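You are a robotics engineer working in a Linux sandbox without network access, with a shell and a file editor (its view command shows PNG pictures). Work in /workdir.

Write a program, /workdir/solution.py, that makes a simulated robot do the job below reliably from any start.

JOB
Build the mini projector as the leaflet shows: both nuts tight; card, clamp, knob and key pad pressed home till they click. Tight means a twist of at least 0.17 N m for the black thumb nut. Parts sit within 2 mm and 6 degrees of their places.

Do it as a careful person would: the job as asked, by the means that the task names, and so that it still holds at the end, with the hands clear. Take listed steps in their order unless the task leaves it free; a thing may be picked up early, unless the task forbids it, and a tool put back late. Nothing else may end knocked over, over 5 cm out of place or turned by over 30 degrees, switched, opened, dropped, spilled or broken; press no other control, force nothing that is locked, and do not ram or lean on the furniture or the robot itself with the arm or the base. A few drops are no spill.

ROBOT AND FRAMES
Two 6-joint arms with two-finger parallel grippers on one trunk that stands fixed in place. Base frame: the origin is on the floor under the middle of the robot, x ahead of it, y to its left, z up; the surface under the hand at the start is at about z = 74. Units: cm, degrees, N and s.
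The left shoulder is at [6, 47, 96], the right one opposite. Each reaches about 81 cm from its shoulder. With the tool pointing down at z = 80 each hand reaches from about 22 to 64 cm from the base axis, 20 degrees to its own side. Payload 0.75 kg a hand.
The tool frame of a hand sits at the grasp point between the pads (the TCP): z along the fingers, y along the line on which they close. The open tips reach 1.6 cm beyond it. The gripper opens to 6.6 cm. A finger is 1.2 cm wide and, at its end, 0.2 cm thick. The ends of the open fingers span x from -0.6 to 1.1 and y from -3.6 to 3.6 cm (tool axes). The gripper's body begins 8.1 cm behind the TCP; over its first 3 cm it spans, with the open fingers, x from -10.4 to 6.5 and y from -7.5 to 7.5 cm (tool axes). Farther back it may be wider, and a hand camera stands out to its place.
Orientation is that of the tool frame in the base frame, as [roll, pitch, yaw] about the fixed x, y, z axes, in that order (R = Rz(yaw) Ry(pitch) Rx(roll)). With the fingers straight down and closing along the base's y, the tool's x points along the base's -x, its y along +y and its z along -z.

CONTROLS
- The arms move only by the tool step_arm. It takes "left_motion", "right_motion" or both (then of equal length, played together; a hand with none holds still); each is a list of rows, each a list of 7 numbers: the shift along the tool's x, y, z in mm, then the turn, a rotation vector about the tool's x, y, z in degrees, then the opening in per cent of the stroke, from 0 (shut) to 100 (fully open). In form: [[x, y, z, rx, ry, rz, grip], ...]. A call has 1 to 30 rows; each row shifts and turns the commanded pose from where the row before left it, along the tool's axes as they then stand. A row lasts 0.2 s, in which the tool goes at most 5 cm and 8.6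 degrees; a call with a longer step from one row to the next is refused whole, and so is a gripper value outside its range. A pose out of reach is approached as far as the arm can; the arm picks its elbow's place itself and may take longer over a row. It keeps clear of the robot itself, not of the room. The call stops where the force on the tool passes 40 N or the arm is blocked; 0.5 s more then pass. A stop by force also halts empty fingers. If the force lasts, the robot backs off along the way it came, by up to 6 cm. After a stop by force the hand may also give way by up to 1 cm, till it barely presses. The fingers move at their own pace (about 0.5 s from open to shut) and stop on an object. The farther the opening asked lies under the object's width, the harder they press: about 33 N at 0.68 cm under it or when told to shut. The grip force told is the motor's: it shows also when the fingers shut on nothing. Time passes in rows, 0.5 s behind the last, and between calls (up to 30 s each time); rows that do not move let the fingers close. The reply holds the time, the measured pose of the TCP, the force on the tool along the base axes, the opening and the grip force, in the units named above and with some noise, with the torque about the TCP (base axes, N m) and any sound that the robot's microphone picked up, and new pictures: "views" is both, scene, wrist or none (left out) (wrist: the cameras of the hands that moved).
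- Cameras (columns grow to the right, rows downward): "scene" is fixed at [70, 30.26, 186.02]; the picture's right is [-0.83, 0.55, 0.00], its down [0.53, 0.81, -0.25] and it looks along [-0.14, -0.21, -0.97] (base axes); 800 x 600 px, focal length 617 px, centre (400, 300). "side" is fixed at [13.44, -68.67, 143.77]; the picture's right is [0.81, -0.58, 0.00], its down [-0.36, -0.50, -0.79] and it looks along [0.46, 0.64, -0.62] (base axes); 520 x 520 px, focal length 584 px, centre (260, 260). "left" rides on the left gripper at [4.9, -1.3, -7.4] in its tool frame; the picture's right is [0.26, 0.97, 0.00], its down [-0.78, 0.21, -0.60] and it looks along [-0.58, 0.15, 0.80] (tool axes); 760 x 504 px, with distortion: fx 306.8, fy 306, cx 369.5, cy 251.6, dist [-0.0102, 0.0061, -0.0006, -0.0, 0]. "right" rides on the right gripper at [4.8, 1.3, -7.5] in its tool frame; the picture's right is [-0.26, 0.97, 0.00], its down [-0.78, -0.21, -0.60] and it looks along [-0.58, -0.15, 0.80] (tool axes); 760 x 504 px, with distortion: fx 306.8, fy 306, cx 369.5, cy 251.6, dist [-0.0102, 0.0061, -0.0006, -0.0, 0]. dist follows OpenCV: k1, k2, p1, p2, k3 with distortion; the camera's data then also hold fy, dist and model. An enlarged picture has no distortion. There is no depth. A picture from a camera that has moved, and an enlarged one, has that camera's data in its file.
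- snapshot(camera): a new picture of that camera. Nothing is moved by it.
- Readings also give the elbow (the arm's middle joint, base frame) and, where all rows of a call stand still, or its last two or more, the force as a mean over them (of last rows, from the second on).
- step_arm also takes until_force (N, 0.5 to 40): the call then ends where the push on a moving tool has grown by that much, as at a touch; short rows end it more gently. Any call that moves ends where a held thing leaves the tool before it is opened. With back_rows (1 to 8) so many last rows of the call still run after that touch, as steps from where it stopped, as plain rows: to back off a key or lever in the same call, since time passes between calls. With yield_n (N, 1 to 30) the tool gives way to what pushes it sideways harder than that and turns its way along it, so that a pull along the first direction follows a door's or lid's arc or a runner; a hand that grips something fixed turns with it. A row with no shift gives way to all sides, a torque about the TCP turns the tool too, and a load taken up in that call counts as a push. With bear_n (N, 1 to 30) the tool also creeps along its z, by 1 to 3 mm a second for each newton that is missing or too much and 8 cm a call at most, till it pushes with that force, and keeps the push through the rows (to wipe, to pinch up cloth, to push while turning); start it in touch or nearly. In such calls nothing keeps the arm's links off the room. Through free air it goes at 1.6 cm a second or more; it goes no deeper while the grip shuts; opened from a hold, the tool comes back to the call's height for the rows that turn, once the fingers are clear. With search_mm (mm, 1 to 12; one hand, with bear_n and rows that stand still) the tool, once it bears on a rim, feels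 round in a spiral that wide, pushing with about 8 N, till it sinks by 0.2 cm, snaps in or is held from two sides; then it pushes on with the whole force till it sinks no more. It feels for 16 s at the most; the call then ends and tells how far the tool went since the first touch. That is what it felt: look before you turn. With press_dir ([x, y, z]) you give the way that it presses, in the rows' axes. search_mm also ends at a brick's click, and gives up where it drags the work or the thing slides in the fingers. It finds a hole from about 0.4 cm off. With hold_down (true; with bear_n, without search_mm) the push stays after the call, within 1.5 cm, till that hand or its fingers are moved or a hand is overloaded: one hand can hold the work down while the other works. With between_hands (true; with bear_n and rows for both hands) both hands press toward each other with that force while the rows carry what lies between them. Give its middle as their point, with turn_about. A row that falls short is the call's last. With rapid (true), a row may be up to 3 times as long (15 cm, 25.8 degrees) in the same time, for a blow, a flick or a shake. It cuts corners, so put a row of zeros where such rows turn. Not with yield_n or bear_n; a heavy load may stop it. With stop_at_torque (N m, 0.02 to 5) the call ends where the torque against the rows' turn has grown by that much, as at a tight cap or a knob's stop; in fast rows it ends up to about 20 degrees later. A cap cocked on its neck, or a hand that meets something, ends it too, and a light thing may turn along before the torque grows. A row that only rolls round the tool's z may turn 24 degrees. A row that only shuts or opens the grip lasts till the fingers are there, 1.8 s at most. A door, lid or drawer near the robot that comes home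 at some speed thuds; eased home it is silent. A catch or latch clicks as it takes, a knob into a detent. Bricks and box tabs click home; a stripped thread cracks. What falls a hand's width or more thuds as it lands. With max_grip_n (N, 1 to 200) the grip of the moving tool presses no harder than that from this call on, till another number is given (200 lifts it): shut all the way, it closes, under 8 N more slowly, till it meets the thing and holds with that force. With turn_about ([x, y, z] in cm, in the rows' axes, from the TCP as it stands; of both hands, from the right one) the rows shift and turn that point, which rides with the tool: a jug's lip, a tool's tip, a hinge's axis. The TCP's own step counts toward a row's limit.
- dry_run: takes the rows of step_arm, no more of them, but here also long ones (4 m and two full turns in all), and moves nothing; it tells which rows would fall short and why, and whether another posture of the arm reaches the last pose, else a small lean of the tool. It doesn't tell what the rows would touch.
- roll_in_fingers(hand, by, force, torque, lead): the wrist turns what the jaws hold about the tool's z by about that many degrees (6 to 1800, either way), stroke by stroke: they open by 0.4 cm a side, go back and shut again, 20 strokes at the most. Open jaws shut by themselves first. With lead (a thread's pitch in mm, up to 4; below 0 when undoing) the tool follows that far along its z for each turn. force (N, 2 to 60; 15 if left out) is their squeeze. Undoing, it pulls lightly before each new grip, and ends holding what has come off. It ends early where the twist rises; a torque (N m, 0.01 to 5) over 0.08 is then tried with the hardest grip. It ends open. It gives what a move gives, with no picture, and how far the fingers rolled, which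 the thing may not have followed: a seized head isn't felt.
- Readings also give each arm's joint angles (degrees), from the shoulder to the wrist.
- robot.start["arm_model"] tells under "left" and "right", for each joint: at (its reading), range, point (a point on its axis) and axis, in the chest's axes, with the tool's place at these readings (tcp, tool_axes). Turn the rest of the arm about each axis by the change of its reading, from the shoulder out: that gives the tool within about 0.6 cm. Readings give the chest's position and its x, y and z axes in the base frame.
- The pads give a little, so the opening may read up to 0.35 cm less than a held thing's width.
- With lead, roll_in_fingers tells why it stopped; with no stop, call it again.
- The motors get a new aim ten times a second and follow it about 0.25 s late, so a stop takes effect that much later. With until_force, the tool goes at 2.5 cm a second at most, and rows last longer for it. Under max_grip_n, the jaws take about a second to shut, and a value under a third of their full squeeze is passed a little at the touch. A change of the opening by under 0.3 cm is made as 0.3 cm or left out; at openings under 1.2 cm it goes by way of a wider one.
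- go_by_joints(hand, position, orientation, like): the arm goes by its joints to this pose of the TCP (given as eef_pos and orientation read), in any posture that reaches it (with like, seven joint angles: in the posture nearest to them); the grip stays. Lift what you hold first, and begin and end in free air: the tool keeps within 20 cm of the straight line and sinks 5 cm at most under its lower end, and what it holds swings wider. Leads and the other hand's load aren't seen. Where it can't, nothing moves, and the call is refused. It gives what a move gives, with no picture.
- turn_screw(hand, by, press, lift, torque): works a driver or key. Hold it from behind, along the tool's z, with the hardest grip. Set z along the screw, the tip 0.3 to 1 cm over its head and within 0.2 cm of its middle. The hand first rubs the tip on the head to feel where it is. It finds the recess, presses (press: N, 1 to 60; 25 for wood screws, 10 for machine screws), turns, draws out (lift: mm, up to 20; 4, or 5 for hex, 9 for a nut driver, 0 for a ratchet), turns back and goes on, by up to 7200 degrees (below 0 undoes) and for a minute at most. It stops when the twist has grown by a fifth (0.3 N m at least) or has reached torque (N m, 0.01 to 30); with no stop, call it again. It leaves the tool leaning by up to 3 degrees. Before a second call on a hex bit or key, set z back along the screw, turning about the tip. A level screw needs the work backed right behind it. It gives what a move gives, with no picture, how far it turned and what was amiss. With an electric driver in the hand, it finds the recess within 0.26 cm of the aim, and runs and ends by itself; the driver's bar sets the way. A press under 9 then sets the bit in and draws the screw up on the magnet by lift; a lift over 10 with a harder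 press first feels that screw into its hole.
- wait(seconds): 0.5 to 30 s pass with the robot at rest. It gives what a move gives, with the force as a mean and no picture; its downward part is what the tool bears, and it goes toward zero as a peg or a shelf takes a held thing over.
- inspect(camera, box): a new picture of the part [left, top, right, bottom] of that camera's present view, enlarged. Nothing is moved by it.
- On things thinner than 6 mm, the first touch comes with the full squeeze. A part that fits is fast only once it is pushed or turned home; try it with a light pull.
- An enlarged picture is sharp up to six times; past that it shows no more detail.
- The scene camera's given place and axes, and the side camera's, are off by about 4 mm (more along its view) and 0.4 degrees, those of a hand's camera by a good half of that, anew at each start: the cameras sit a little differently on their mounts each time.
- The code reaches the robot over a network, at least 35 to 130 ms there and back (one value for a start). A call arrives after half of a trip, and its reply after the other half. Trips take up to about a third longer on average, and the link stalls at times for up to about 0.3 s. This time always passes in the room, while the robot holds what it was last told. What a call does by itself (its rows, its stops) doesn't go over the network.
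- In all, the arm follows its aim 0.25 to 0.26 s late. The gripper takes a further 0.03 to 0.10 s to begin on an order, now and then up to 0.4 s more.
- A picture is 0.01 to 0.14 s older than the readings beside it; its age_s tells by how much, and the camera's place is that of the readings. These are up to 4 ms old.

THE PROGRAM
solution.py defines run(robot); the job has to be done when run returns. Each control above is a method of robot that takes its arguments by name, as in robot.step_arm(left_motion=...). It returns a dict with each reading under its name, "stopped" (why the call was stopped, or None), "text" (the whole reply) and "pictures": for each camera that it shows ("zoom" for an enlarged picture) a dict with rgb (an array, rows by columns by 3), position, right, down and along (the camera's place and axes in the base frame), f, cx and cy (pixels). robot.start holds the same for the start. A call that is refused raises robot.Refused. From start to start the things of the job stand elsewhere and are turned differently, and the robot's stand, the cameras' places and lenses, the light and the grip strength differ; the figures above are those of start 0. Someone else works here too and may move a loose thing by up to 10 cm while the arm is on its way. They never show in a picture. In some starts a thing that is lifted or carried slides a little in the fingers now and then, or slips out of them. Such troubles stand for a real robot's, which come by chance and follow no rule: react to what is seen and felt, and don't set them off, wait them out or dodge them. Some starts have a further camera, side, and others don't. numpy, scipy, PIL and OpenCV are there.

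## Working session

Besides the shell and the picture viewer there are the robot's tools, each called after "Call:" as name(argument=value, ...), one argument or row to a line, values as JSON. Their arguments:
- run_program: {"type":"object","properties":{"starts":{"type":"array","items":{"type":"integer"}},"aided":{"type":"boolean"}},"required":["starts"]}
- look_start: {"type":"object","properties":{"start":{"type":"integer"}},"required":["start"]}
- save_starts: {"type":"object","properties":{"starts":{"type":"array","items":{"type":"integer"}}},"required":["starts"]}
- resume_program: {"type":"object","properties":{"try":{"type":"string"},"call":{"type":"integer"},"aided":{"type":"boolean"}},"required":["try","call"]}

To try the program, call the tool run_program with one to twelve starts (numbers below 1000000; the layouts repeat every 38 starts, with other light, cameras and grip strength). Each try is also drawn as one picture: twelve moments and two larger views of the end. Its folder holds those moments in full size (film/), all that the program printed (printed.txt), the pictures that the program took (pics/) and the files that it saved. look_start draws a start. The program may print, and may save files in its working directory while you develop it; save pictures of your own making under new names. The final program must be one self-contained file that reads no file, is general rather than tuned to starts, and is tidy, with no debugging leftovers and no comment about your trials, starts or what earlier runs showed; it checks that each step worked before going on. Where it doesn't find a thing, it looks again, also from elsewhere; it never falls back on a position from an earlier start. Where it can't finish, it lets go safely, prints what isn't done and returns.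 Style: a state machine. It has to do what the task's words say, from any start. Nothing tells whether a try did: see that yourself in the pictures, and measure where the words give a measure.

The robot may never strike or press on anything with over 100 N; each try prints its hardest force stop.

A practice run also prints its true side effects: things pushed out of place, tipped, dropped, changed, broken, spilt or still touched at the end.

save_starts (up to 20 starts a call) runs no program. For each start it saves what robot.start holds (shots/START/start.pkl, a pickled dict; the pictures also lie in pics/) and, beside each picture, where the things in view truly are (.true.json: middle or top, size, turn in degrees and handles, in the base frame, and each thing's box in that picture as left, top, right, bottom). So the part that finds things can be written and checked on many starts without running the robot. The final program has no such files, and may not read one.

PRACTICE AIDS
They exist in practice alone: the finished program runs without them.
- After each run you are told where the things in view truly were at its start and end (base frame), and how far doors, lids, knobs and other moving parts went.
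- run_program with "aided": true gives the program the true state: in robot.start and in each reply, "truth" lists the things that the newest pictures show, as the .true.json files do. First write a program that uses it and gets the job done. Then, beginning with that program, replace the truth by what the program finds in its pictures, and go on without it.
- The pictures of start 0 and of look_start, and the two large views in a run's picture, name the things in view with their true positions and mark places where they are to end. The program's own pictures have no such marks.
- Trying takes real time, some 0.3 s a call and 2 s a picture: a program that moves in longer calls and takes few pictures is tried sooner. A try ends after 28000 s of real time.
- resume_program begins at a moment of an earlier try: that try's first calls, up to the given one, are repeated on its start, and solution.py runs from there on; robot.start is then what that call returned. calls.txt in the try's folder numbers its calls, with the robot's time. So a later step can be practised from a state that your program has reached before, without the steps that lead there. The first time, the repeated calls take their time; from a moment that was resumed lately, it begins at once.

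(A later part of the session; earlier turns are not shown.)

```bash
cd /workdir; cat src/60_sight.py; cat src/45_match.py
```

```text
# ---------------------------------------------------------------- what is where

ON_TABLE = spread(3.0, 0.02, 0.1, 20)
TUMBLED = spread(3.0, 0.3, 5, 20)
IN_HOLDER = spread(0.05, 0.02, 0.8, 0.8)
SNUG, NARROW, WIDE = ((0.05, 0.5),), ((0.05, 0.5), (0.5, 6)), ((0.15, 1.5), (0.9, 12))


def model_error(ray, radius):
    """The covariance that blur and small faults of a model leave in a pose, for a thing of this size at this ray."""
    blur = 0.008 + 0.0006 * np.linalg.norm(ray)
    cov = np.diag(np.square([blur] * 3 + [0.08 * DEG + blur / radius] * 3))
    cov[:3, :3] += np.outer(ray, ray) * (blur / radius) ** 2
    cov[3:, 3:] += (np.eye(3) - np.outer(unit(ray), unit(ray))) * (1.5 * blur / radius) ** 2
    return cov


class Thing(Frame):
    def __init__(self, belief, name):
        super().__init__(belief, None, np.eye(4), np.zeros((6, 6)))
        self.become(name)
        self.found = self.seated = self.sought = self.doubtful = False
        self.grip, self.moves, self.shunned, self.sheen = None, 0, [], 0.0

    def become(self, name):
        self.name, self.kind, self.shape = name, KINDS[name], KINDS[name].shape

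    @property
    def host(self):
        return self.parent if isinstance(self.parent, Thing) else None

    @property
    def held(self):
        return self.parent is not None and not self.host

    @property
    def known(self):
        return self.found and (not self.host or self.host.known)

    @property
    def centre(self):
        return apply(self.pose, self.shape.centre)


class World:
    """The things on the table, and the looks that find them and keep the arms' calibration."""

    def __init__(self, robot):
        self.robot, self.belief = robot, Belief()
        self.arms = {hand: Arm(robot, self.belief, hand) for hand in HANDS}
        self.cameras = {hand: arm.camera for hand, arm in self.arms.items()}
        self.cameras["scene"] = Frame(self.belief, None, camera_pose(robot.start["pictures"]["scene"]), spread(0.4, 0.8, 0.4, 0.4))
        self.things = [Thing(self.belief, name) for name in list(KINDS) + list(PAIRS) if name != "projector"]
        self.table, self.reserved, self.phantoms = np.zeros((0, 2), np.float32), [], []
        for holder in self.things:
            for name, site in holder.kind.sites:
                thing = next(t for t in self.missing() if t.name == name)
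                thing.attach(holder, site, IN_HOLDER)
                thing.found = True

    def named(self, name):
        return next(thing for thing in self.things if thing.name == name)

    def missing(self):
        return [thing for thing in self.things if not thing.found]

    def riders(self, frame):
        return [thing for thing in self.things if thing.found and thing.rides_on(frame)]

    def load(self, thing):
        """What rides on a thing, as (shape, pose in the thing's frame)."""
        return [(rider.shape, inv(thing.pose) @ rider.pose) for rider in self.riders(thing)]

    def forget(self, thing):
        thing.attach(None, thing.pose, TUMBLED)
        thing.found, thing.seated, thing.sought, thing.doubtful = False, False, True, len(thing.kind.rests) > 1

    def close_up(self, chassis):
        """Once the cover is on, the chassis and all that it holds count as one thing."""
        self.things = [thing for thing in self.things if not thing.rides_on(chassis)]
        chassis.become("projector")

    def obstacles(self, *without):
        left_out = [thing for frame in without for thing in [frame] + self.riders(frame)]
        return [(PLATFORM, np.eye(4))] + [(t.shape, t.pose) for t in self.things if t.known and t not in left_out]

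    def occluders(self, view, *without):
        items = self.obstacles(*without)
        for arm in self.arms.values():
            items += arm.hand_items() + ([] if arm.camera is view.camera else arm.link_items())
        return items

    def room(self, points, *without):
        """How far places on the table (... x 2) are from every thing and from the table's edge."""
        points = np.concatenate([points, np.zeros(points.shape[:-1] + (1,))], -1)
        sides = ConvexHull(self.table).equations
        room = -(points[..., :2] @ sides[:, :2].T + sides[:, 2]).max(-1) - 1
        for shape, pose in self.obstacles(*without) + self.reserved:
            points[..., 2] = apply(pose, shape.centre)[2]
            outside = np.abs(apply(inv(pose), points) - shape.centre) - (shape.high - shape.centre)
            room = np.minimum(room, np.linalg.norm(np.maximum(outside, 0), axis=-1))
        return room

    def view(self, eye, centre=None, radius=0.0):
        """A new picture from a camera, enlarged round a place if one is given."""
        picture, camera = self.robot.start["pictures"][eye], self.cameras[eye]
        size = np.array(picture["rgb"].shape[1::-1])
        low, span = np.zeros(2), size
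        if centre is not None:
            whole = View(picture, camera)
            span = size * np.clip(2 * max(radius, 5.6) * whole.scale_at(centre) / size[1], 1 / 6, 1)
            low = np.clip(whole.project(centre) - span / 2, 0, size - span)
        corners = [int(round(v)) for v in (*low, *(low + span))]
        reply = self.robot.inspect(camera=eye, box=corners)
        for arm in self.arms.values():
            arm.heard += reply["text"]
        return View(reply["pictures"]["zoom"], camera)

    # -- measuring known things

    def lever(self, camera, frame, shape):
        """How the error terms move a shape, about its centre, as the camera sees it."""
        return adjoint(shift(*-apply(frame.pose, shape.centre))) @ (frame.sway() - camera.sway())

    def doubt(self, camera, frame, shape):
        H = self.lever(camera, frame, shape)
        return H @ self.belief.cov @ H.T

    def absorb(self, camera, frame, shape, found):
        """Feeds what a fit adds to its prior into the filter. A thing that has clearly moved is loosened first."""
        posterior = np.linalg.inv(found.cov)
        noise = np.linalg.inv(posterior - 0.999 * np.linalg.inv(found.prior))
        seen = offset(shape, frame.pose, found.start) + noise @ posterior @ offset(shape, found.start, found.pose)
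        noise = noise + model_error(apply(frame.pose, shape.centre) - camera.pose[:3, 3], shape.radius)
        if isinstance(frame, Thing) and seen @ np.linalg.solve(self.doubt(camera, frame, shape) + noise, seen) > 30:
            frame.loosen(spread(0.5, 0.5, 5, 5) if frame.parent else spread(0.5, 0.01, 0.05, 5))
        self.belief.update(self.lever(camera, frame, shape), seen, noise)

    def measure(self, view, thing, slacks, least=0.27, lead=1.18):
        """Fits a known thing in a view, allowing in turn for each slack (cm, degrees). A slacker fit is believed
        only if it is better by this lead. True if the thing was seen."""
        others, riders, tried = self.occluders(view, thing), self.load(thing), []
        for move, spin in slacks:
            free = spread(move, move, spin, spin) if thing.parent else spread(move, 0.05, 0.3, spin)
            if thing.held:
                pivot = adjoint(shift(*-thing.centre) @ thing.parent.pose @ shift(*PINCH))
                free = pivot @ np.diag(np.square([move, move / 3, move, spin * DEG / 3, spin * DEG, spin * DEG / 3])) @ pivot.T
            prior = 1.5 * self.doubt(view.camera, thing, thing.shape) + free
            tried.append(fit(view, thing.shape, thing.pose, prior, others, riders))
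            if tried[-1].merit > least + 0.15:
                break
        found = max(tried, key=lambda f: f.merit / lead ** min(tried.index(f), 1.3))
        note("measure", thing, view, found)
        if found.merit > least:
            self.absorb(view.camera, thing, thing.shape, found)
        return found.merit > least

    def turned_round(self, view, thing):
        """Whether a lopsided thing on the table fits the view better the other way round."""
        others, prior = self.occluders(view, thing), spread(0.25, 0.05, 0.5, 3)
        flipped = shift(*thing.centre) @ turn(2, 180) @ shift(*-thing.centre) @ thing.pose
        as_is, other = (fit(view, thing.shape, pose, prior, others) for pose in (thing.pose, flipped))
        if other.merit > as_is.merit + 0.03:
            self.enter(thing, view.camera, other)
        return other.merit > as_is.merit + 0.03

    def sits(self, view, thing, seat):
        """How well a view shows a thing in its seat, and the best fit that is free to leave the seat."""
        others, riders = self.occluders(view, thing), self.load(thing)
        doubt = 1.5 * self.doubt(view.camera, thing.host, thing.host.shape)
        lever = adjoint(shift(*thing.host.centre - apply(seat, thing.shape.centre)))
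        snug, loose = (fit(view, thing.shape, seat, lever @ doubt @ lever.T + free, others, riders)
                       for free in (spread(0.04, 0.03, 0.8, 0.8), spread(0.3, 0.5, 8, 8)))
        note("verify", thing, view, snug, loose, offset(thing.shape, seat, loose.pose))
        return snug.merit, loose

    def audit(self):
        """Checks with the scene camera that no cloth shows where a thing should be. Returns the things that have moved."""
        view, moved = self.view("scene"), []
        cloth = np.linalg.norm(view.departure[..., 1:], axis=2) < 0.12
        hidden = silhouette(view, [item for arm in self.arms.values() for item in arm.hand_items() + arm.link_items()], 3)
        for thing in self.things:
            if thing.found and not thing.parent and thing.name != "leaflet":
                body = cv2.erode(silhouette(view, [(thing.shape, thing.pose)]).astype(np.uint8), np.ones((5, 5), np.uint8)) > 0
                shown = cloth[body & ~hidden]
                if len(shown) > 0.5 * body.sum() and shown.sum() > 8 + (thing.sheen + 0.06) * len(shown):
                    note("audit", thing, shown.sum(), len(shown))
                    before = thing.pose
                    if not self.measure(self.view("scene", thing.centre, thing.shape.radius + 2), thing, WIDE):
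                        self.forget(thing)
                    if thing.found and gap(before, thing.pose)[0] < 0.8:
                        thing.sheen = min(shown.mean(), 0.6)
                    else:
                        moved.append(thing)
        return moved

    def measure_fingers(self, view, arm):
        """The fingers in the hand's own picture show how its camera is mounted."""
        shape = jaws(round(arm.opening, 2))
        prior = 1.5 * self.doubt(view.camera, arm.tool, shape) + spread(0.02, 0.02, 0.1, 0.1)
        found = fit(view, shape, arm.pose, prior)
        note("fingers", arm, view, found)
        if found.merit > 0.4:
            self.absorb(view.camera, arm.tool, shape, found)

    # -- finding missing things

    def free_pixels(self, view):
        """Where the view shows the table, or its strip in the ledge's shade, with nothing known before it."""
        corners = np.vstack([self.table, self.table[self.table[:, 0] < LEDGE_FRONT + 3.5] - (3.5, 0)])
        slab = Shape([Solid([(x, y, z) for x, y in corners for z in (TABLE, TABLE + 0.1)], CLOTH, True)], 20)
        grid = pixel_grid((0, 0), view.size // 4 + 1) * 4
        places = view.on_plane(grid.reshape(-1, 2), TABLE)
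        sides = slab.planes[np.abs(slab.planes[:, 2]) < 0.5]
        on_table = ((places @ sides[:, :3].T + sides[:, 3]).max(1) < -1).reshape(grid.shape[:2])
        on_table = np.kron(on_table, np.ones((4, 4), bool))[:view.size[1], :view.size[0]]
        margin = int(0.35 * view.scale_at(view.on_plane(view.size / 2, TABLE)) + 0.5)
        return on_table & ~silhouette(view, self.occluders(view), margin)

    def blobs(self, view, least):
        """Unexplained patches of at least this area (square cm), as (pixel, radius in cm)."""
        marked = (np.linalg.norm(view.departure[..., 1:], axis=2) > 0.19) & self.free_pixels(view)
        marked = cv2.morphologyEx(marked.astype(np.uint8), cv2.MORPH_OPEN, np.ones((3, 3), np.uint8))
        _, _, stats, middles = cv2.connectedComponentsWithStats(marked)
        found = []
        for (_, _, width, height, area), uv in zip(stats[1:], middles[1:]):
            scale = view.scale_at(view.on_plane(uv, TABLE))
            if area > least * scale ** 2:
                found.append((uv, math.hypot(width, height) / 2 / scale))
        return found

    def guesses(self, view, direction, radius, names, tumbled):
        """What the blob in this direction may be, as (merit, name, fit, contents)."""
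        def ground(z):
            return view.on_plane(view.project(direction), z)

        large = KINDS[names[0]].large
        small = view.shrunk(min(1.0, (2.0 if large else 5.5) / view.scale_at(ground(TABLE))))
        matcher, drawn = Matcher(small, self.free_pixels(small)), []
        reach = int((0.4 * radius + 0.7) * small.scale_at(ground(TABLE)))
        for name in names:
            kind, contents = KINDS[name], self.load(self.named(name))
            for rest, load in itertools.product(kind.rests if tumbled else kind.rests[:kind.usual],
                                                [contents, []] if name == "cradle" and contents else [contents]):
                span = 360 // sum(np.allclose((rest @ twin)[2, :3], rest[2, :3]) for twin in kind.twins)
                for yaw in range(-20, 21, 5) if name == "leaflet" else range(0, span, 15):
                    pose = turn(2, yaw) @ rest
                    centre = apply(pose, kind.shape.centre)
                    pose = shift(*ground(centre[2]) - centre) @ pose
                    drawn.append((*matcher.slide([(kind.shape, np.eye(4))] + load, pose, reach), name, load))
        drawn.sort(key=lambda entry: -entry[0])
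        chosen, others = [], self.occluders(view)
        for gain, pose, name, load in drawn:
            alike = [T for _, T, n, _ in chosen if n == name]
            fresh = all(gap(T, pose @ twin)[1] > 35 for T in alike for twin in KINDS[name].twins)
            if gain > 0.6 * drawn[0][0] > 0 and len(chosen) < 6 and len(alike) < max(3, 6 // len(names)) and fresh:
                chosen.append((gain / drawn[0][0], pose, name, load))
        results = []
        for share, pose, name, load in chosen:
            shape = KINDS[name].shape
            pose = matcher.slide([(shape, np.eye(4))] + load, pose, reach // 2)[1]
            centre = apply(pose, shape.centre)
            H = adjoint(shift(*-centre)) @ view.camera.sway()
            errors, ray = np.sqrt(np.diag(H @ self.belief.cov @ H.T)), np.r_[centre - view.pose[:3, 3], 0, 0, 0]
            prior = spread(*[0.5 if large else 0.2] * 2, (4 if tumbled else 0.5) + errors[3:5].max() / DEG, 6)
            found = fit(view, shape, pose, prior + np.outer(ray, ray) * (errors[2] / ray[2]) ** 2, others, load, 2)
            colours = likeness(view, shape, found.pose, others + [(s, found.pose @ T) for s, T in load])
            note("guess", name, view, found, share, colours)
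            results.append((found.merit * (0.5 + 0.5 * share) * (0.6 + 0.4 * colours), name, found, load))
        return results

    def reconsider(self, view, thing, rivals):
        """Rates the ways in which a loose part may lie, as (merit, fit): those of an earlier look anew, or else
        all that this view suggests. The best is believed."""
        thing.found = False
        others, prior = self.occluders(view), spread(0.2, 0.15, 3, 4)
        fits = [(merit, fit(view, thing.shape, earlier.pose, prior, others)) for merit, earlier in rivals]
        rivals = [((merit + found.merit * (0.6 + 0.4 * likeness(view, thing.shape, found.pose, others))) / 2, found) for merit, found in fits]
        rivals = rivals or [(merit, found) for merit, _, found, _ in self.guesses(view, thing.centre, thing.shape.radius + 1, [thing.name], True)]
        rivals = sorted((rival for rival in rivals if rival[0] > 0.15 and rival[1].cov is not None), key=lambda rival: -rival[0])
        note("rivals", thing, view, rivals)
        if rivals:
            self.enter(thing, view.camera, rivals[0][1])
        return rivals

    def lay(self, thing, pose):
        """Notes that a thing lies on the table, in the rest nearest to this pose."""
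        k, rest = thing.kind.rest_near(pose)
        level = turn(2, heading(pose @ inv(rest))) @ rest
        level = shift(*(apply(pose, thing.shape.centre) - apply(level, thing.shape.centre))[:2]) @ level
        thing.attach(None, level, ON_TABLE if k < thing.kind.usual and thing.name != "leaflet" else TUMBLED)
        thing.found, thing.sheen = True, 0.0

    def enter(self, thing, camera, found):
        self.lay(thing, found.pose)
        self.absorb(camera, thing, thing.shape, found)

    def discover(self, eye, tumbled=False):
        """Looks for the missing things among what a camera shows on the table."""
        view = self.view(eye)
        if eye == "scene" and not len(self.table):
            self.table = cv2.convexHull(table_outline(view).astype(np.float32))[:, 0]
        for least, wanted in ((150, lambda t: t.name == "leaflet"), (40, lambda t: t.kind.large),
                              (1.2, lambda t: not t.kind.large), (1.2, lambda t: not t.kind.large)):
            names = list(dict.fromkeys(t.name for t in self.missing() if wanted(t)))
            guesses = []
            for uv, radius in self.blobs(view, least) if names else []:
                place = view.on_plane(uv, TABLE + 1.5)
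                if least > 100:
                    guesses += self.guesses(view, place, radius, names, False)
                elif radius < 9 or least > 10:
                    guesses += self.guesses(self.view(eye, place, radius + 4), place, radius, names, tumbled)
            for merit, name, found, contents in sorted(guesses, key=lambda guess: -guess[0]):
                thing = next((t for t in self.missing() if t.name == name), None)
                if eye == "scene" and any(name == other and np.linalg.norm(found.pose[:2, 3] - place) < 1.5 for other, place in self.phantoms):
                    continue
                if thing and merit > 0.2 and found.pose[0, 3] > LEDGE_FRONT - 3 and clearance(thing.shape, found.pose, self.obstacles()[1:]) > -0.3:
                    note("enter", name, view, found, merit)
                    self.enter(thing, view.camera, found)
                    for absent in [] if contents else self.riders(thing):
                        self.forget(absent)


# ---------------------------------------------------------------- telling things from the cloth and from each other

def squash(departure):
    """Colour departures pressed into the unit ball, with shade counting for little."""
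    departure = departure * np.array([0.22, 1, 1], np.float32)
    return departure / np.sqrt((departure ** 2).sum(-1, keepdims=True) + 0.09)


def silhouette(view, items, margin=0):
    mask = np.zeros(view.rgb.shape[:2], np.uint8)
    for shape, pose in items:
        local = apply(inv(view.pose) @ pose, shape.vertices)
        uv = np.clip(view.pixels(local), -2e4, 2e4).astype(np.int32)
        for a, b in zip(shape.vertex_start, shape.vertex_start[1:]):
            if local[a:b, 2].min() > 0.3:
                cv2.fillConvexPoly(mask, cv2.convexHull(uv[a:b]), 1)
    return cv2.dilate(mask, np.ones((2 * margin + 1,) * 2, np.uint8)) > 0


def table_outline(view):
    """The corners, in the base frame, of as much of the table as the view shows."""
    cloth = (np.linalg.norm(view.departure[..., 1:], axis=2) < 0.16).astype(np.uint8)
    cloth = cv2.morphologyEx(cloth, cv2.MORPH_OPEN, np.ones((7, 7), np.uint8))
    _, labels, stats, _ = cv2.connectedComponentsWithStats(cloth)
    wide = 1 + np.flatnonzero(stats[1:, 4] >= 0.15 * stats[1:, 4].max(initial=1))
    rows, columns = np.nonzero(np.isin(labels, wide)[::2, ::2])
    points = view.on_plane(2.0 * np.c_[columns, rows], TABLE)[:, :2]
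    return points[np.abs(points - (50, 0)).max(1) < 80]


def pixel_grid(low, high):
    return np.stack(np.meshgrid(np.arange(low[0], high[0]), np.arange(low[1], high[1])), -1).astype(float)


class Matcher:
    """Slides drawings of posed shapes over the free part of a view."""

    def __init__(self, view, free):
        self.view, self.pad = view, int(view.size.max() // 3)
        self.seen = squash(view.departure) * free[..., None]
        signal = np.dstack([2 * self.seen, -1.0 * free]).astype(np.float32)
        self.signal = np.pad(signal, ((self.pad,) * 2, (self.pad,) * 2, (0, 0)))

    def slide(self, parts, pose, reach):
        """The best pose within reach (pixels) and how much of the picture the parts explain there."""
        view, items = self.view, [(shape, pose @ T) for shape, T in parts]
        corners = np.vstack([view.project(apply(T, shape.vertices)) for shape, T in items])
        low = np.maximum(np.floor(corners.min(0)).astype(int), reach - self.pad)
        high = np.minimum(np.ceil(corners.max(0)).astype(int) + 1, view.size + self.pad - reach)
        if (high <= low).any():
            return 0.0, pose
        grid = pixel_grid(low, high)
        drawing = squash(tone(cast(view, items, grid.reshape(-1, 2))[3]) - tone(CLOTH)).reshape(grid.shape[:2] + (3,))
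        drawing = np.dstack([drawing, (drawing ** 2).sum(2)]).astype(np.float32)
        (left, top), (right, bottom) = low + self.pad - reach, high + self.pad + reach
        _, gain, _, step = cv2.minMaxLoc(cv2.matchTemplate(self.signal[top:bottom, left:right], drawing, cv2.TM_CCORR))
        centre = apply(pose, parts[0][0].centre)
        return gain, shift(*view.on_plane(view.project(centre) + step - reach, centre[2]) - centre) @ pose


def likeness(view, shape, pose, others):
    """How well the picture's colours agree with the shape's, from 0 to 1."""
    corners = view.project(apply(pose, shape.vertices))
    uv = np.random.default_rng(0).uniform(corners.min(0), corners.max(0), (900, 2))
    uv = uv[view.inside(uv)]
    owner, _, _, colour = cast(view, [(shape, pose)] + others, uv)
    columns, rows = np.round(uv[owner == 0]).astype(int).T
    if len(rows) < 10:
        return 0.0
    error = squash(view.departure[rows, columns]) - squash(tone(colour[owner == 0]) - tone(CLOTH))
    return float(np.exp(-(error ** 2).sum(1) / 0.25).mean())
```

```bash
cd /workdir; cat src/70_plan.py
```

```text
# ---------------------------------------------------------------- choosing grips, hands and places

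TRAVEL_HEIGHT = TABLE + 9.0
LEANS = (0, 12, 25, 37, 45, 52, 65, 78)
HAND_CORNERS = np.array([(x, s * y, z) for s in (1, -1) for x, y, z in (
    (-0.143, 0, TIP), (0.855, 0, TIP), (-2.8, 3.3, -5), (2.9, 3.3, -4.6), (-2.2, 7.6, -7.6), (3, 7.6, -7.6), (7, 3.5, -6.6), (-10.4, 4, -8.1))])
GRIP = np.dtype([("pose", float, (4, 4)), ("axis", float, 3), ("width", float), ("span", float), ("cost", float)])
REGRASP = 2.0

Leg = collections.namedtuple("Leg", "hand grip spare goal final")


@functools.lru_cache(maxsize=None)
def grips_of(name, askew=False):
    """Tool poses in a kind's own frame. Askew grips meet its faces at an angle and only serve to fetch it."""
    kind, grips = KINDS[name], []
    closing, half = (turn(2, 90), np.eye(4), turn(0, 90)), (kind.shape.high - kind.shape.low) / 2
    point = PINCH * (0, 1, 1) if name == "nut" else PINCH
    spins = kind.twins[:len(kind.twins) // 2] if len(kind.twins) > 2 else [np.eye(4)]
    slants = list(itertools.product((0, 2), (-45, -30, -15, 15, 30, 45))) if askew else [(0, 0)]
    for (axis, middle, width, cost), spin, (about, slant) in itertools.product(kind.pinches, spins, slants):
        face = np.abs(closing[axis][:3, 2 - about]) @ half
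        span = width / math.cos(slant * DEG) + 1.2 * abs(math.tan(slant * DEG))
        if span < FULL_OPENING - 0.6 and width / 2 * abs(math.tan(slant * DEG)) < face:
            base = spin @ shift(*middle) @ closing[axis]
            grips += [(base @ turn(about, slant) @ turn(1, quarter + lean) @ flip @ shift(*-point), base[:3, 1], width, span,
                       cost + abs(slant) / 15) for quarter, lean, flip in itertools.product(range(0, 360, 90), LEANS, HALF_TURN)]
    return np.array(grips, GRIP).view(np.recarray)


def lift_for(shape, poses):
    """How far a thing has to be lifted to pass over all others."""
    return np.maximum(5.0, TRAVEL_HEIGHT - (poses[..., 2, :3] @ shape.vertices.T).min(-1) - poses[..., 2, 3])


def way_out(tool):
    """The steepest way up that runs along the fingers' faces; from under the ledge, the way along the fingers."""
    x, _, z = apply(tool, HAND_CORNERS).T
    return -tool[:3, 2] if ((x < LEDGE_FRONT + 0.4) & (z < LEDGE_TOP)).any() else unit(UP - tool[2, 1] * tool[:3, 1])


def grip_costs(shape, poses, grips):
    """What it costs each hand to hold a thing at these poses with each grip, and to lift it from there."""
    upward = np.einsum("nk,gkj->ngj", poses[:, 2, :3], grips.pose[:, :3, 1:3])
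    n, g = np.nonzero((np.abs(upward[..., 0]) < 0.7) & (upward[..., 1] < -0.48))
    low = poses[n] @ grips.pose[g]
    x, z = (low[:, k, :3] @ HAND_CORNERS.T + low[:, k, 3:] for k in (0, 2))
    tips, behind = HAND_CORNERS[:, 1] == 0, (x < LEDGE_FRONT + 0.4) & (z < LEDGE_TOP + 0.4)
    clear = z - tips * np.abs(low[:, 2, 1:2]) * (grips.span[g, None] / 2 + 0.45) > TABLE + np.where(tips, 0.1, 0.6)
    clear = (clear & ~(behind & (z > LEDGE_UNDERSIDE - 0.4))).all(1)
    n, g, low, behind = n[clear], g[clear], low[clear], behind[clear].any(1)
    high = low.copy()
    high[:, 2, 3] += lift_for(shape, poses)[n]
    costs = np.full((2, len(poses), len(grips)), np.inf, np.float32)
    for h, hand in enumerate(HANDS):
        costs[h, n, g] = np.maximum(strain(hand, low), strain(hand, high)) + grips.cost[g] + 3 * np.abs(low[:, 2, 1]) + behind
    return costs


def seat_costs(step, poses, grips):
    """Grip costs at a seat: a nut is held straight, and what is pressed home nearly so."""
    upright = -poses[:, 2, :3] @ grips.pose[:, :3, 2].T
    penalty = {"screw": np.where(upright > 0.995, 0, np.inf), "click": 6 * (1 - upright)}.get(step.finish, 2 * (1 - upright))
    return grip_costs(KINDS[step.name].shape, poses, grips) + penalty.astype(np.float32)


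def squared(local, grip, share=1.0):
    """A thing's pose in the tool frame once the fingers have centred it and turned it by this share toward their faces."""
    middle, axis = apply(local @ grip.pose, PINCH), local[:3, :3] @ grip.axis
    swing = np.cross(axis, (0, np.sign(axis[1]), 0))
    swing = unit(swing) * math.asin(min(1.0, np.linalg.norm(swing))) * share
    return shift(*middle * (1, 0, 1)) @ from_twist(np.r_[0, 0, 0, swing]) @ shift(*-middle) @ local


class Planner:
    """Finds how to bring a thing to its goal, setting it down to take it anew where one grip will not do."""

    def __init__(self, world):
        self.world = world

    def grips(self, thing):
        """The grips to choose from; the last is the present one, if the thing is held."""
        if not thing.held:
            return grips_of(thing.name)
        pose = inv(squared(thing.local, thing.grip))
        present = np.array([(pose, pose[:3, 1], thing.grip.width, thing.grip.width, 0.0)], GRIP)
        return np.concatenate([grips_of(thing.name), present]).view(np.recarray)

    def start_costs(self, thing, grips):
        """What it costs each hand to take a thing where it is; a grip that has failed costs more."""
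        if thing.held:
            costs = np.full((2, 1, len(grips)), np.inf, np.float32)
            costs[HANDS.index(thing.parent.parent.hand), 0, -1] = 0
            return costs
        costs = grip_costs(thing.shape, thing.pose[None], grips)
        for hand, pose in thing.shunned:
            costs[HANDS.index(hand)] += np.abs(grips.pose - pose)[:, :3, :3].max((1, 2)) < 0.25
        return costs

    def stations(self, thing, rests, without=(), pitch=4.0, yaws=12, most=None):
        """Free poses on the table, and the room round each; with most, only at so many roomy and handy spots."""
        far = 12 * (thing.name == "cover")
        spots = np.array([shift(x, y) for x in np.arange(24, 60 + far, pitch) for y in np.arange(-36 - far, 46 + far, pitch)])
        room = self.world.room(spots[:, :2, 3], thing, *without)
        order = np.argsort(np.linalg.norm(np.abs(spots[:, :2, 3]) - (38, 12), axis=1) / 4 - np.minimum(room, 9))
        spots = spots[order[room[order] > (6 if thing.kind.large else 3)][:most]]
        turns = np.array([turn(2, 360 * k / yaws) @ rest for rest in rests for k in range(yaws)])
        poses = (spots[:, None] @ turns).reshape(-1, 4, 4)
        counts = (9, 6, 1) if thing.kind.large else (2, 2, 2)
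        grid = np.array(list(itertools.product(*map(np.linspace, thing.shape.low, thing.shape.high, counts))))
        room = self.world.room(np.einsum("nij,kj->nki", poses[:, :2, :3], grid) + poses[:, None, :2, 3], thing, *without).min(1)
        return poses[room > 1.3], room[room > 1.3]

    def tightness(self, thing, pose, grip, spare, obstacles):
        """The least gap between the hand and anything else on its way down to this grip."""
        shape, tool = jaws(round(grip.span + 0.1, 2), spare), pose @ grip.pose
        near = [(s, T) for s, T in obstacles if np.linalg.norm(apply(T, s.centre) - tool[:3, 3]) < s.radius + 22]
        least = 0.6
        if grip.span > grip.width and thing.kind.large:
            least = clearance(thing.shape, raised(tool @ squared(inv(grip.pose), grip), 0.5), near, least)
        for height in (0, 0.8, 1.6, 3, 5, 8):
            above = raised(tool, height, way_out(tool))
            passing = jaws(round(grip.span + 0.1 + spare / 2, 2)) if height or grip.span > grip.width else shape
            if least < 0 or clearance(passing, above, [(thing.shape, pose)], 0.1) < -0.02:
                return -1.0
            least = min(clearance(shape, above, near, least), clearance(PALM, above, near, least + 0.4) - 0.4)
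        return least

    def check(self, thing, pose, grip, taking, obstacles):
        """The cost of the tight room for a grip at a pose, and how much wider than the thing the fingers may open."""
        options = []
        for spare, cost in ((min(1.6, FULL_OPENING - grip.span), 0), (0.7, 0.5)) if taking else ((0.4, 0),):
            least = self.tightness(thing, pose, grip, round(spare, 1), obstacles)
            options.append((np.inf if least < 0.02 else cost + 2 * max(0, 1 - least / (0.5 if taking else 0.25)), spare))
            if options[-1][0] < 0.5:
                break
        return min(options)

    def search(self, thing, grips, goals, goal_costs, stations=np.zeros((0, 4, 4)), tolls=()):
        """The cheapest chain of at most three carries; grips are tested for room only once they are chosen."""
        nodes, ends, checked = np.concatenate([thing.pose[None], goals, stations]), 1 + len(goals), {}
        costs = np.concatenate([self.start_costs(thing, grips), goal_costs, grip_costs(thing.shape, stations, grips)], 1)
        usable = np.isfinite(costs).any((0, 1))
        costs, grips, tolls = costs[..., usable], grips[usable], np.r_[np.full(ends, np.inf), tolls].astype(np.float32)
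        centres, roles = nodes[:, :3, :3] @ thing.shape.centre + nodes[:, :3, 3], np.digitize(np.arange(len(nodes)), (1, ends))
        obstacles = self.world.obstacles(thing)

        def test(n, g):
            result = (0, 0) if thing.held and n == 0 else self.check(thing, nodes[n], grips[g], not 0 < n < ends, obstacles)
            twins = np.flatnonzero((np.abs(centres - centres[n]).max(1) < 0.01) & (roles == roles[n]))
            apart = np.abs(nodes[twins, None] @ grips.pose - nodes[n] @ grips.pose[g]).max((2, 3))
            for k, j in zip(*np.nonzero((apart < 0.01) & (grips.span == grips.span[g]))):
                if (twins[k], j) not in checked:
                    checked[twins[k], j] = result
                    costs[:, twins[k], j] += result[0]
            tolls[twins] += min(result[0], 1) / 4

        for _ in range(250 if len(grips) else 0):
            value = np.r_[np.inf, np.zeros(len(goals)), np.full(len(stations), np.inf)].astype(np.float32)
            onward, route, node = [costs + value[:, None]], [], 0
            for _ in range(2 if len(stations) else 0):
                value = np.minimum(value, (costs + onward[-1].min(1)[:, None]).min((0, 2)) + tolls)
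                onward.append(costs + value[:, None])
            while onward and not 0 < node < ends:
                table = onward.pop()
                rest = table.min(1)
                while True:
                    totals = costs[:, node] + rest
                    h, g = np.unravel_index(totals.argmin(), totals.shape)
                    if node or (0, g) in checked or np.isinf(totals[h, g]):
                        break
                    test(0, g)
                route.append((h, g, node, table[h, :, g].argmin(), totals[h, g]))
                node = route[-1][3]
            if np.isinf(route[0][4]):
                break
            fresh = {(n, g) for _, g, a, b, _ in route for n in (a, b)} - set(checked)
            if not fresh:
                return route[0][4], [Leg(HANDS[h], grips[g], checked[a, g][1], nodes[b], b < ends) for h, g, a, b, _ in route]
            for n, g in fresh:
                test(n, g)
        return np.inf, []

    def fetch(self, thing, goals, worth, final):
        """One carry with an askew grip to the best of these poses on the table."""
        grips = grips_of(thing.name, True)
        start = grip_costs(thing.shape, thing.pose[None], grips).min((0, 1))
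        grips = grips[np.argsort(start)[:min(150, np.isfinite(start).sum())]]
        cost, legs = self.search(thing, grips, goals, grip_costs(thing.shape, goals, grips) + worth[:, None].astype(np.float32))
        return cost + REGRASP, [leg._replace(final=final) for leg in legs]

    def set_down(self, thing, rests, **choice):
        stations, room = self.stations(thing, rests, **choice)
        wobbly = np.where(stations[:, 2, 2] > 0.9, 0.5 * (thing.shape.high[:2].min() < 0.7), 0.2)
        return stations, REGRASP + wobbly + np.maximum(0, 1 - room / 4)

    def to_seat(self, thing, step, host):
        """The cost and legs of a plan for a step, trying the more roundabout ways only if need be."""
        grips, (fallen, lying) = self.grips(thing), thing.kind.rest_near(thing.pose)
        goals = host.pose @ step.seat @ np.array(thing.kind.twins)
        goal_costs = seat_costs(step, goals, grips)
        plans = [self.search(thing, grips, goals, goal_costs)]
        if plans[0][0] > 1.5 * REGRASP:
            plans.append(self.search(thing, grips, goals, goal_costs, *self.set_down(thing, [lying] + thing.kind.rests[:bool(fallen)])))
        if fallen and min(cost for cost, _ in plans) > 1e3:
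            plans.append(self.turn_over(thing, lying))
        limit = goal_costs.min() + (5 * (1 + thing.moves) + 4 * bool(fallen)) * REGRASP
        if min(cost for cost, _ in plans) > limit and thing.moves < 5 and not thing.held:
            stations, tolls = self.set_down(thing, [lying])
            costs = grip_costs(thing.shape, stations, grips)
            onward = np.minimum((costs + goal_costs.min(1)[:, None]).min((0, 2)), costs.min((0, 2)) + goal_costs.min() + 3 * REGRASP)
            cost, legs = self.fetch(thing, stations, tolls + onward, False)
            plans.append((cost + 4 * REGRASP * bool(fallen), legs))
        return min(plans, key=lambda plan: plan[0])

    def turn_over(self, thing, lying):
        """A plan that lays a fallen thing on a side nearer to upright. It may be taken above its middle, and
        let go aslant where its weight brings it the rest of the way."""
        kind, grips = thing.kind, self.grips(thing)
        high = grips[:len(grips) - thing.held].copy()
        high.pose, high.cost = shift(*0.25 * lying[2, :3]) @ high.pose, high.cost + 0.5
        grips = np.concatenate([high, grips]).view(np.recarray)
        grips = grips[(grips.pose[:, :3, 2] @ lying[2, :3] < -0.48) | (np.arange(len(grips)) == len(grips) - 1)]
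        rests = np.array([rest @ twin for rest in kind.rests if rest[2, 2] > lying[2, 2] + 0.3 for twin in kind.twins[:12]])
        slants = [kind.laid(turn(axis, angle) @ rest) for rest in rests for axis in (0, 1) for angle in (12, -12, 26, -26)
                  if kind.poise(turn(axis, 1.7 * angle) @ rest) > 1.005 * kind.poise(turn(axis, angle) @ rest)]
        goals, tolls = self.set_down(thing, [*rests, *slants], pitch=8.0, most=6)
        nearness = (goals[:, 2, :3] @ rests[:, 2, :3].T).round(4)
        worth = tolls + 2 * REGRASP * (np.arccos(rests[nearness.argmax(1), 2, 2].round(4)) + np.arccos(nearness.max(1)))
        cost, legs = self.search(thing, grips, goals, grip_costs(thing.shape, goals, grips) + worth[:, None].astype(np.float32),
                                 *self.set_down(thing, [lying], pitch=8.0, most=8))
        return cost, [leg._replace(final=False) for leg in legs]

    def to_table(self, thing, goals, worth):
        """A plan that ends at the best of these poses on the table."""
        grips = self.grips(thing)
        plan = self.search(thing, grips, goals, grip_costs(thing.shape, goals, grips) + worth[:, None].astype(np.float32))
        if plan[0] > worth.min(initial=0) + 3 * REGRASP and not thing.held:
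            plan = min(plan, self.fetch(thing, goals, worth, True), key=lambda plan: plan[0])
        return plan

    def aside(self, thing):
        """A plan that takes a part to a free place where it is easily taken again."""
        stations, tolls = self.set_down(thing, [thing.kind.rest_near(thing.pose)[1]])
        costs = grip_costs(thing.shape, stations, grips_of(thing.name))
        return self.to_table(thing, stations, tolls + costs.min((0, 2)) + np.linalg.norm(stations[:, :2, 3] - thing.centre[:2], axis=1) / 50)

    def bench_costs(self, poses):
        """How awkward the leaflet's steps would be with the chassis at each of these poses."""
        seats, nearest = {"chassis": np.eye(4), "projector": np.eye(4)}, poses[:, 0, 3] - np.abs(poses[:, 0, :2]) @ KINDS["chassis"].shape.high[:2]
        total = np.maximum(0, 34 - poses[:, 0, 3]) / 6 + 3 * np.maximum(0, LEDGE_FRONT + 4.5 - nearest)
        for step in LEAFLET_STEPS:
            seats[step.name] = seats[step.host] @ step.seat
            thing, grips = self.world.named(step.name), grips_of(step.name)
            fetch = np.array([np.linalg.norm(thing.centre[:2] - SHOULDER[hand][:2]) for hand in HANDS]) * thing.known
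            fetch = (np.maximum(fetch - 55, 0) / 8) ** 2
            grips = grips[(grips.cost < 0.2) & (grips.pose[:, 2, 2] < -0.7)][:28]
            at_seat = seat_costs(step, poses @ seats[step.name], grips).min(2)
            total = total + np.minimum((at_seat + np.minimum(fetch - fetch.min(), REGRASP * (4 if thing.kind.large else 1))[:, None]).min(0), 30)
        return total

    def loose_parts(self):
        return [t for t in self.world.things if t.known and t.kind.pinches and not t.kind.large and not t.parent]

    def in_the_way(self, poses):
        """For each loose small part and each chassis pose, whether the part lies on that place."""
        loose = self.loose_parts()
        hits = np.zeros((len(loose), len(poses)), bool)
        for k, thing in enumerate(loose):
            points = apply(thing.pose, thing.shape.vertices)
            points = points[ConvexHull(points[:, :2]).vertices]
            local = np.einsum("nki,nij->nkj", points - poses[:, None, :3, 3], poses[:, :3, :2])
            hits[k] = (np.abs(local) < KINDS["chassis"].shape.high[:2] + 1.3).all(2).any(1)
        return hits

    def ease(self, thing, obstacles):
        """The cost and the tool pose of the best way to take a thing where it lies among these obstacles."""
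        grips, best, tool = grips_of(thing.name), np.inf, None
        costs = grip_costs(thing.shape, thing.pose[None], grips).min((0, 1))
        for g in np.argsort(costs)[:40]:
            cost = costs[g] + self.check(thing, thing.pose, grips[g], True, obstacles)[0] if costs[g] < best else np.inf
            if cost < best:
                best, tool = cost, thing.pose @ grips[g].pose
        return best, tool

    def blockers(self, wanted):
        """The loose things that may keep the hand from a part, each with the place that has to be free.
        First come those that alone stand in the way, then the part's neighbours."""
        near = [t for t in self.world.things if t.known and t.kind.pinches and not t.parent and t.moves < 4
                and t is not wanted and t.name != "chassis" and np.linalg.norm(t.centre - wanted.centre) < 20 + t.shape.radius]
        near.sort(key=lambda t: np.linalg.norm(t.centre - wanted.centre))
        for thing in near if np.isinf(self.ease(wanted, self.world.obstacles(wanted))[0]) else ():
            cost, tool = self.ease(wanted, self.world.obstacles(wanted, thing))
            if np.isfinite(cost):
                yield thing, apply(tool, (0, 0, -7))
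        for thing in near:
            if np.linalg.norm(thing.centre - wanted.centre) < 7 + 1.5 * wanted.shape.radius + thing.shape.radius / 2:
                yield thing, wanted.centre

    def shut_in(self, thing, chassis, bench):
        """Whether a loose part would be much harder to take with the finished projector standing at the bench."""
        if np.linalg.norm(thing.centre - bench[:3, 3]) > 28:
            return False
        others = self.world.obstacles(thing, chassis)
        return self.ease(thing, others + [(KINDS["projector"].shape, bench)])[0] > min(self.ease(thing, others)[0] + 1.2, 30)

    def bench(self, chassis):
        """Where the empty chassis should stand for the hands to reach all its seats."""
        poses, room = self.stations(chassis, chassis.kind.rests, self.loose_parts(), 2.0, 24)
        grips = grips_of("chassis")
        grips = grips[grips.pose[:, 2, 2] < -0.7]
        start = np.minimum(grip_costs(chassis.shape, chassis.pose[None], grips), 9)
        worth = REGRASP * self.in_the_way(poses).sum(0) + 2 * np.maximum(0, 1 - room / 3)
        worth += (grip_costs(chassis.shape, poses, grips) + start).min((0, 2))
        rough = worth + np.linalg.norm(poses[:, :2, 3] - (36, 6), axis=1) / 2
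        best = np.argsort(rough)[:600]
        worth = worth[best] + self.bench_costs(poses[best])
        now = self.bench_costs(chassis.pose[None])[0]
        note("bench", now, worth.min(initial=np.inf))
        return poses[best[worth.argmin()]] if worth.min(initial=np.inf) + REGRASP < now else chassis.pose
```

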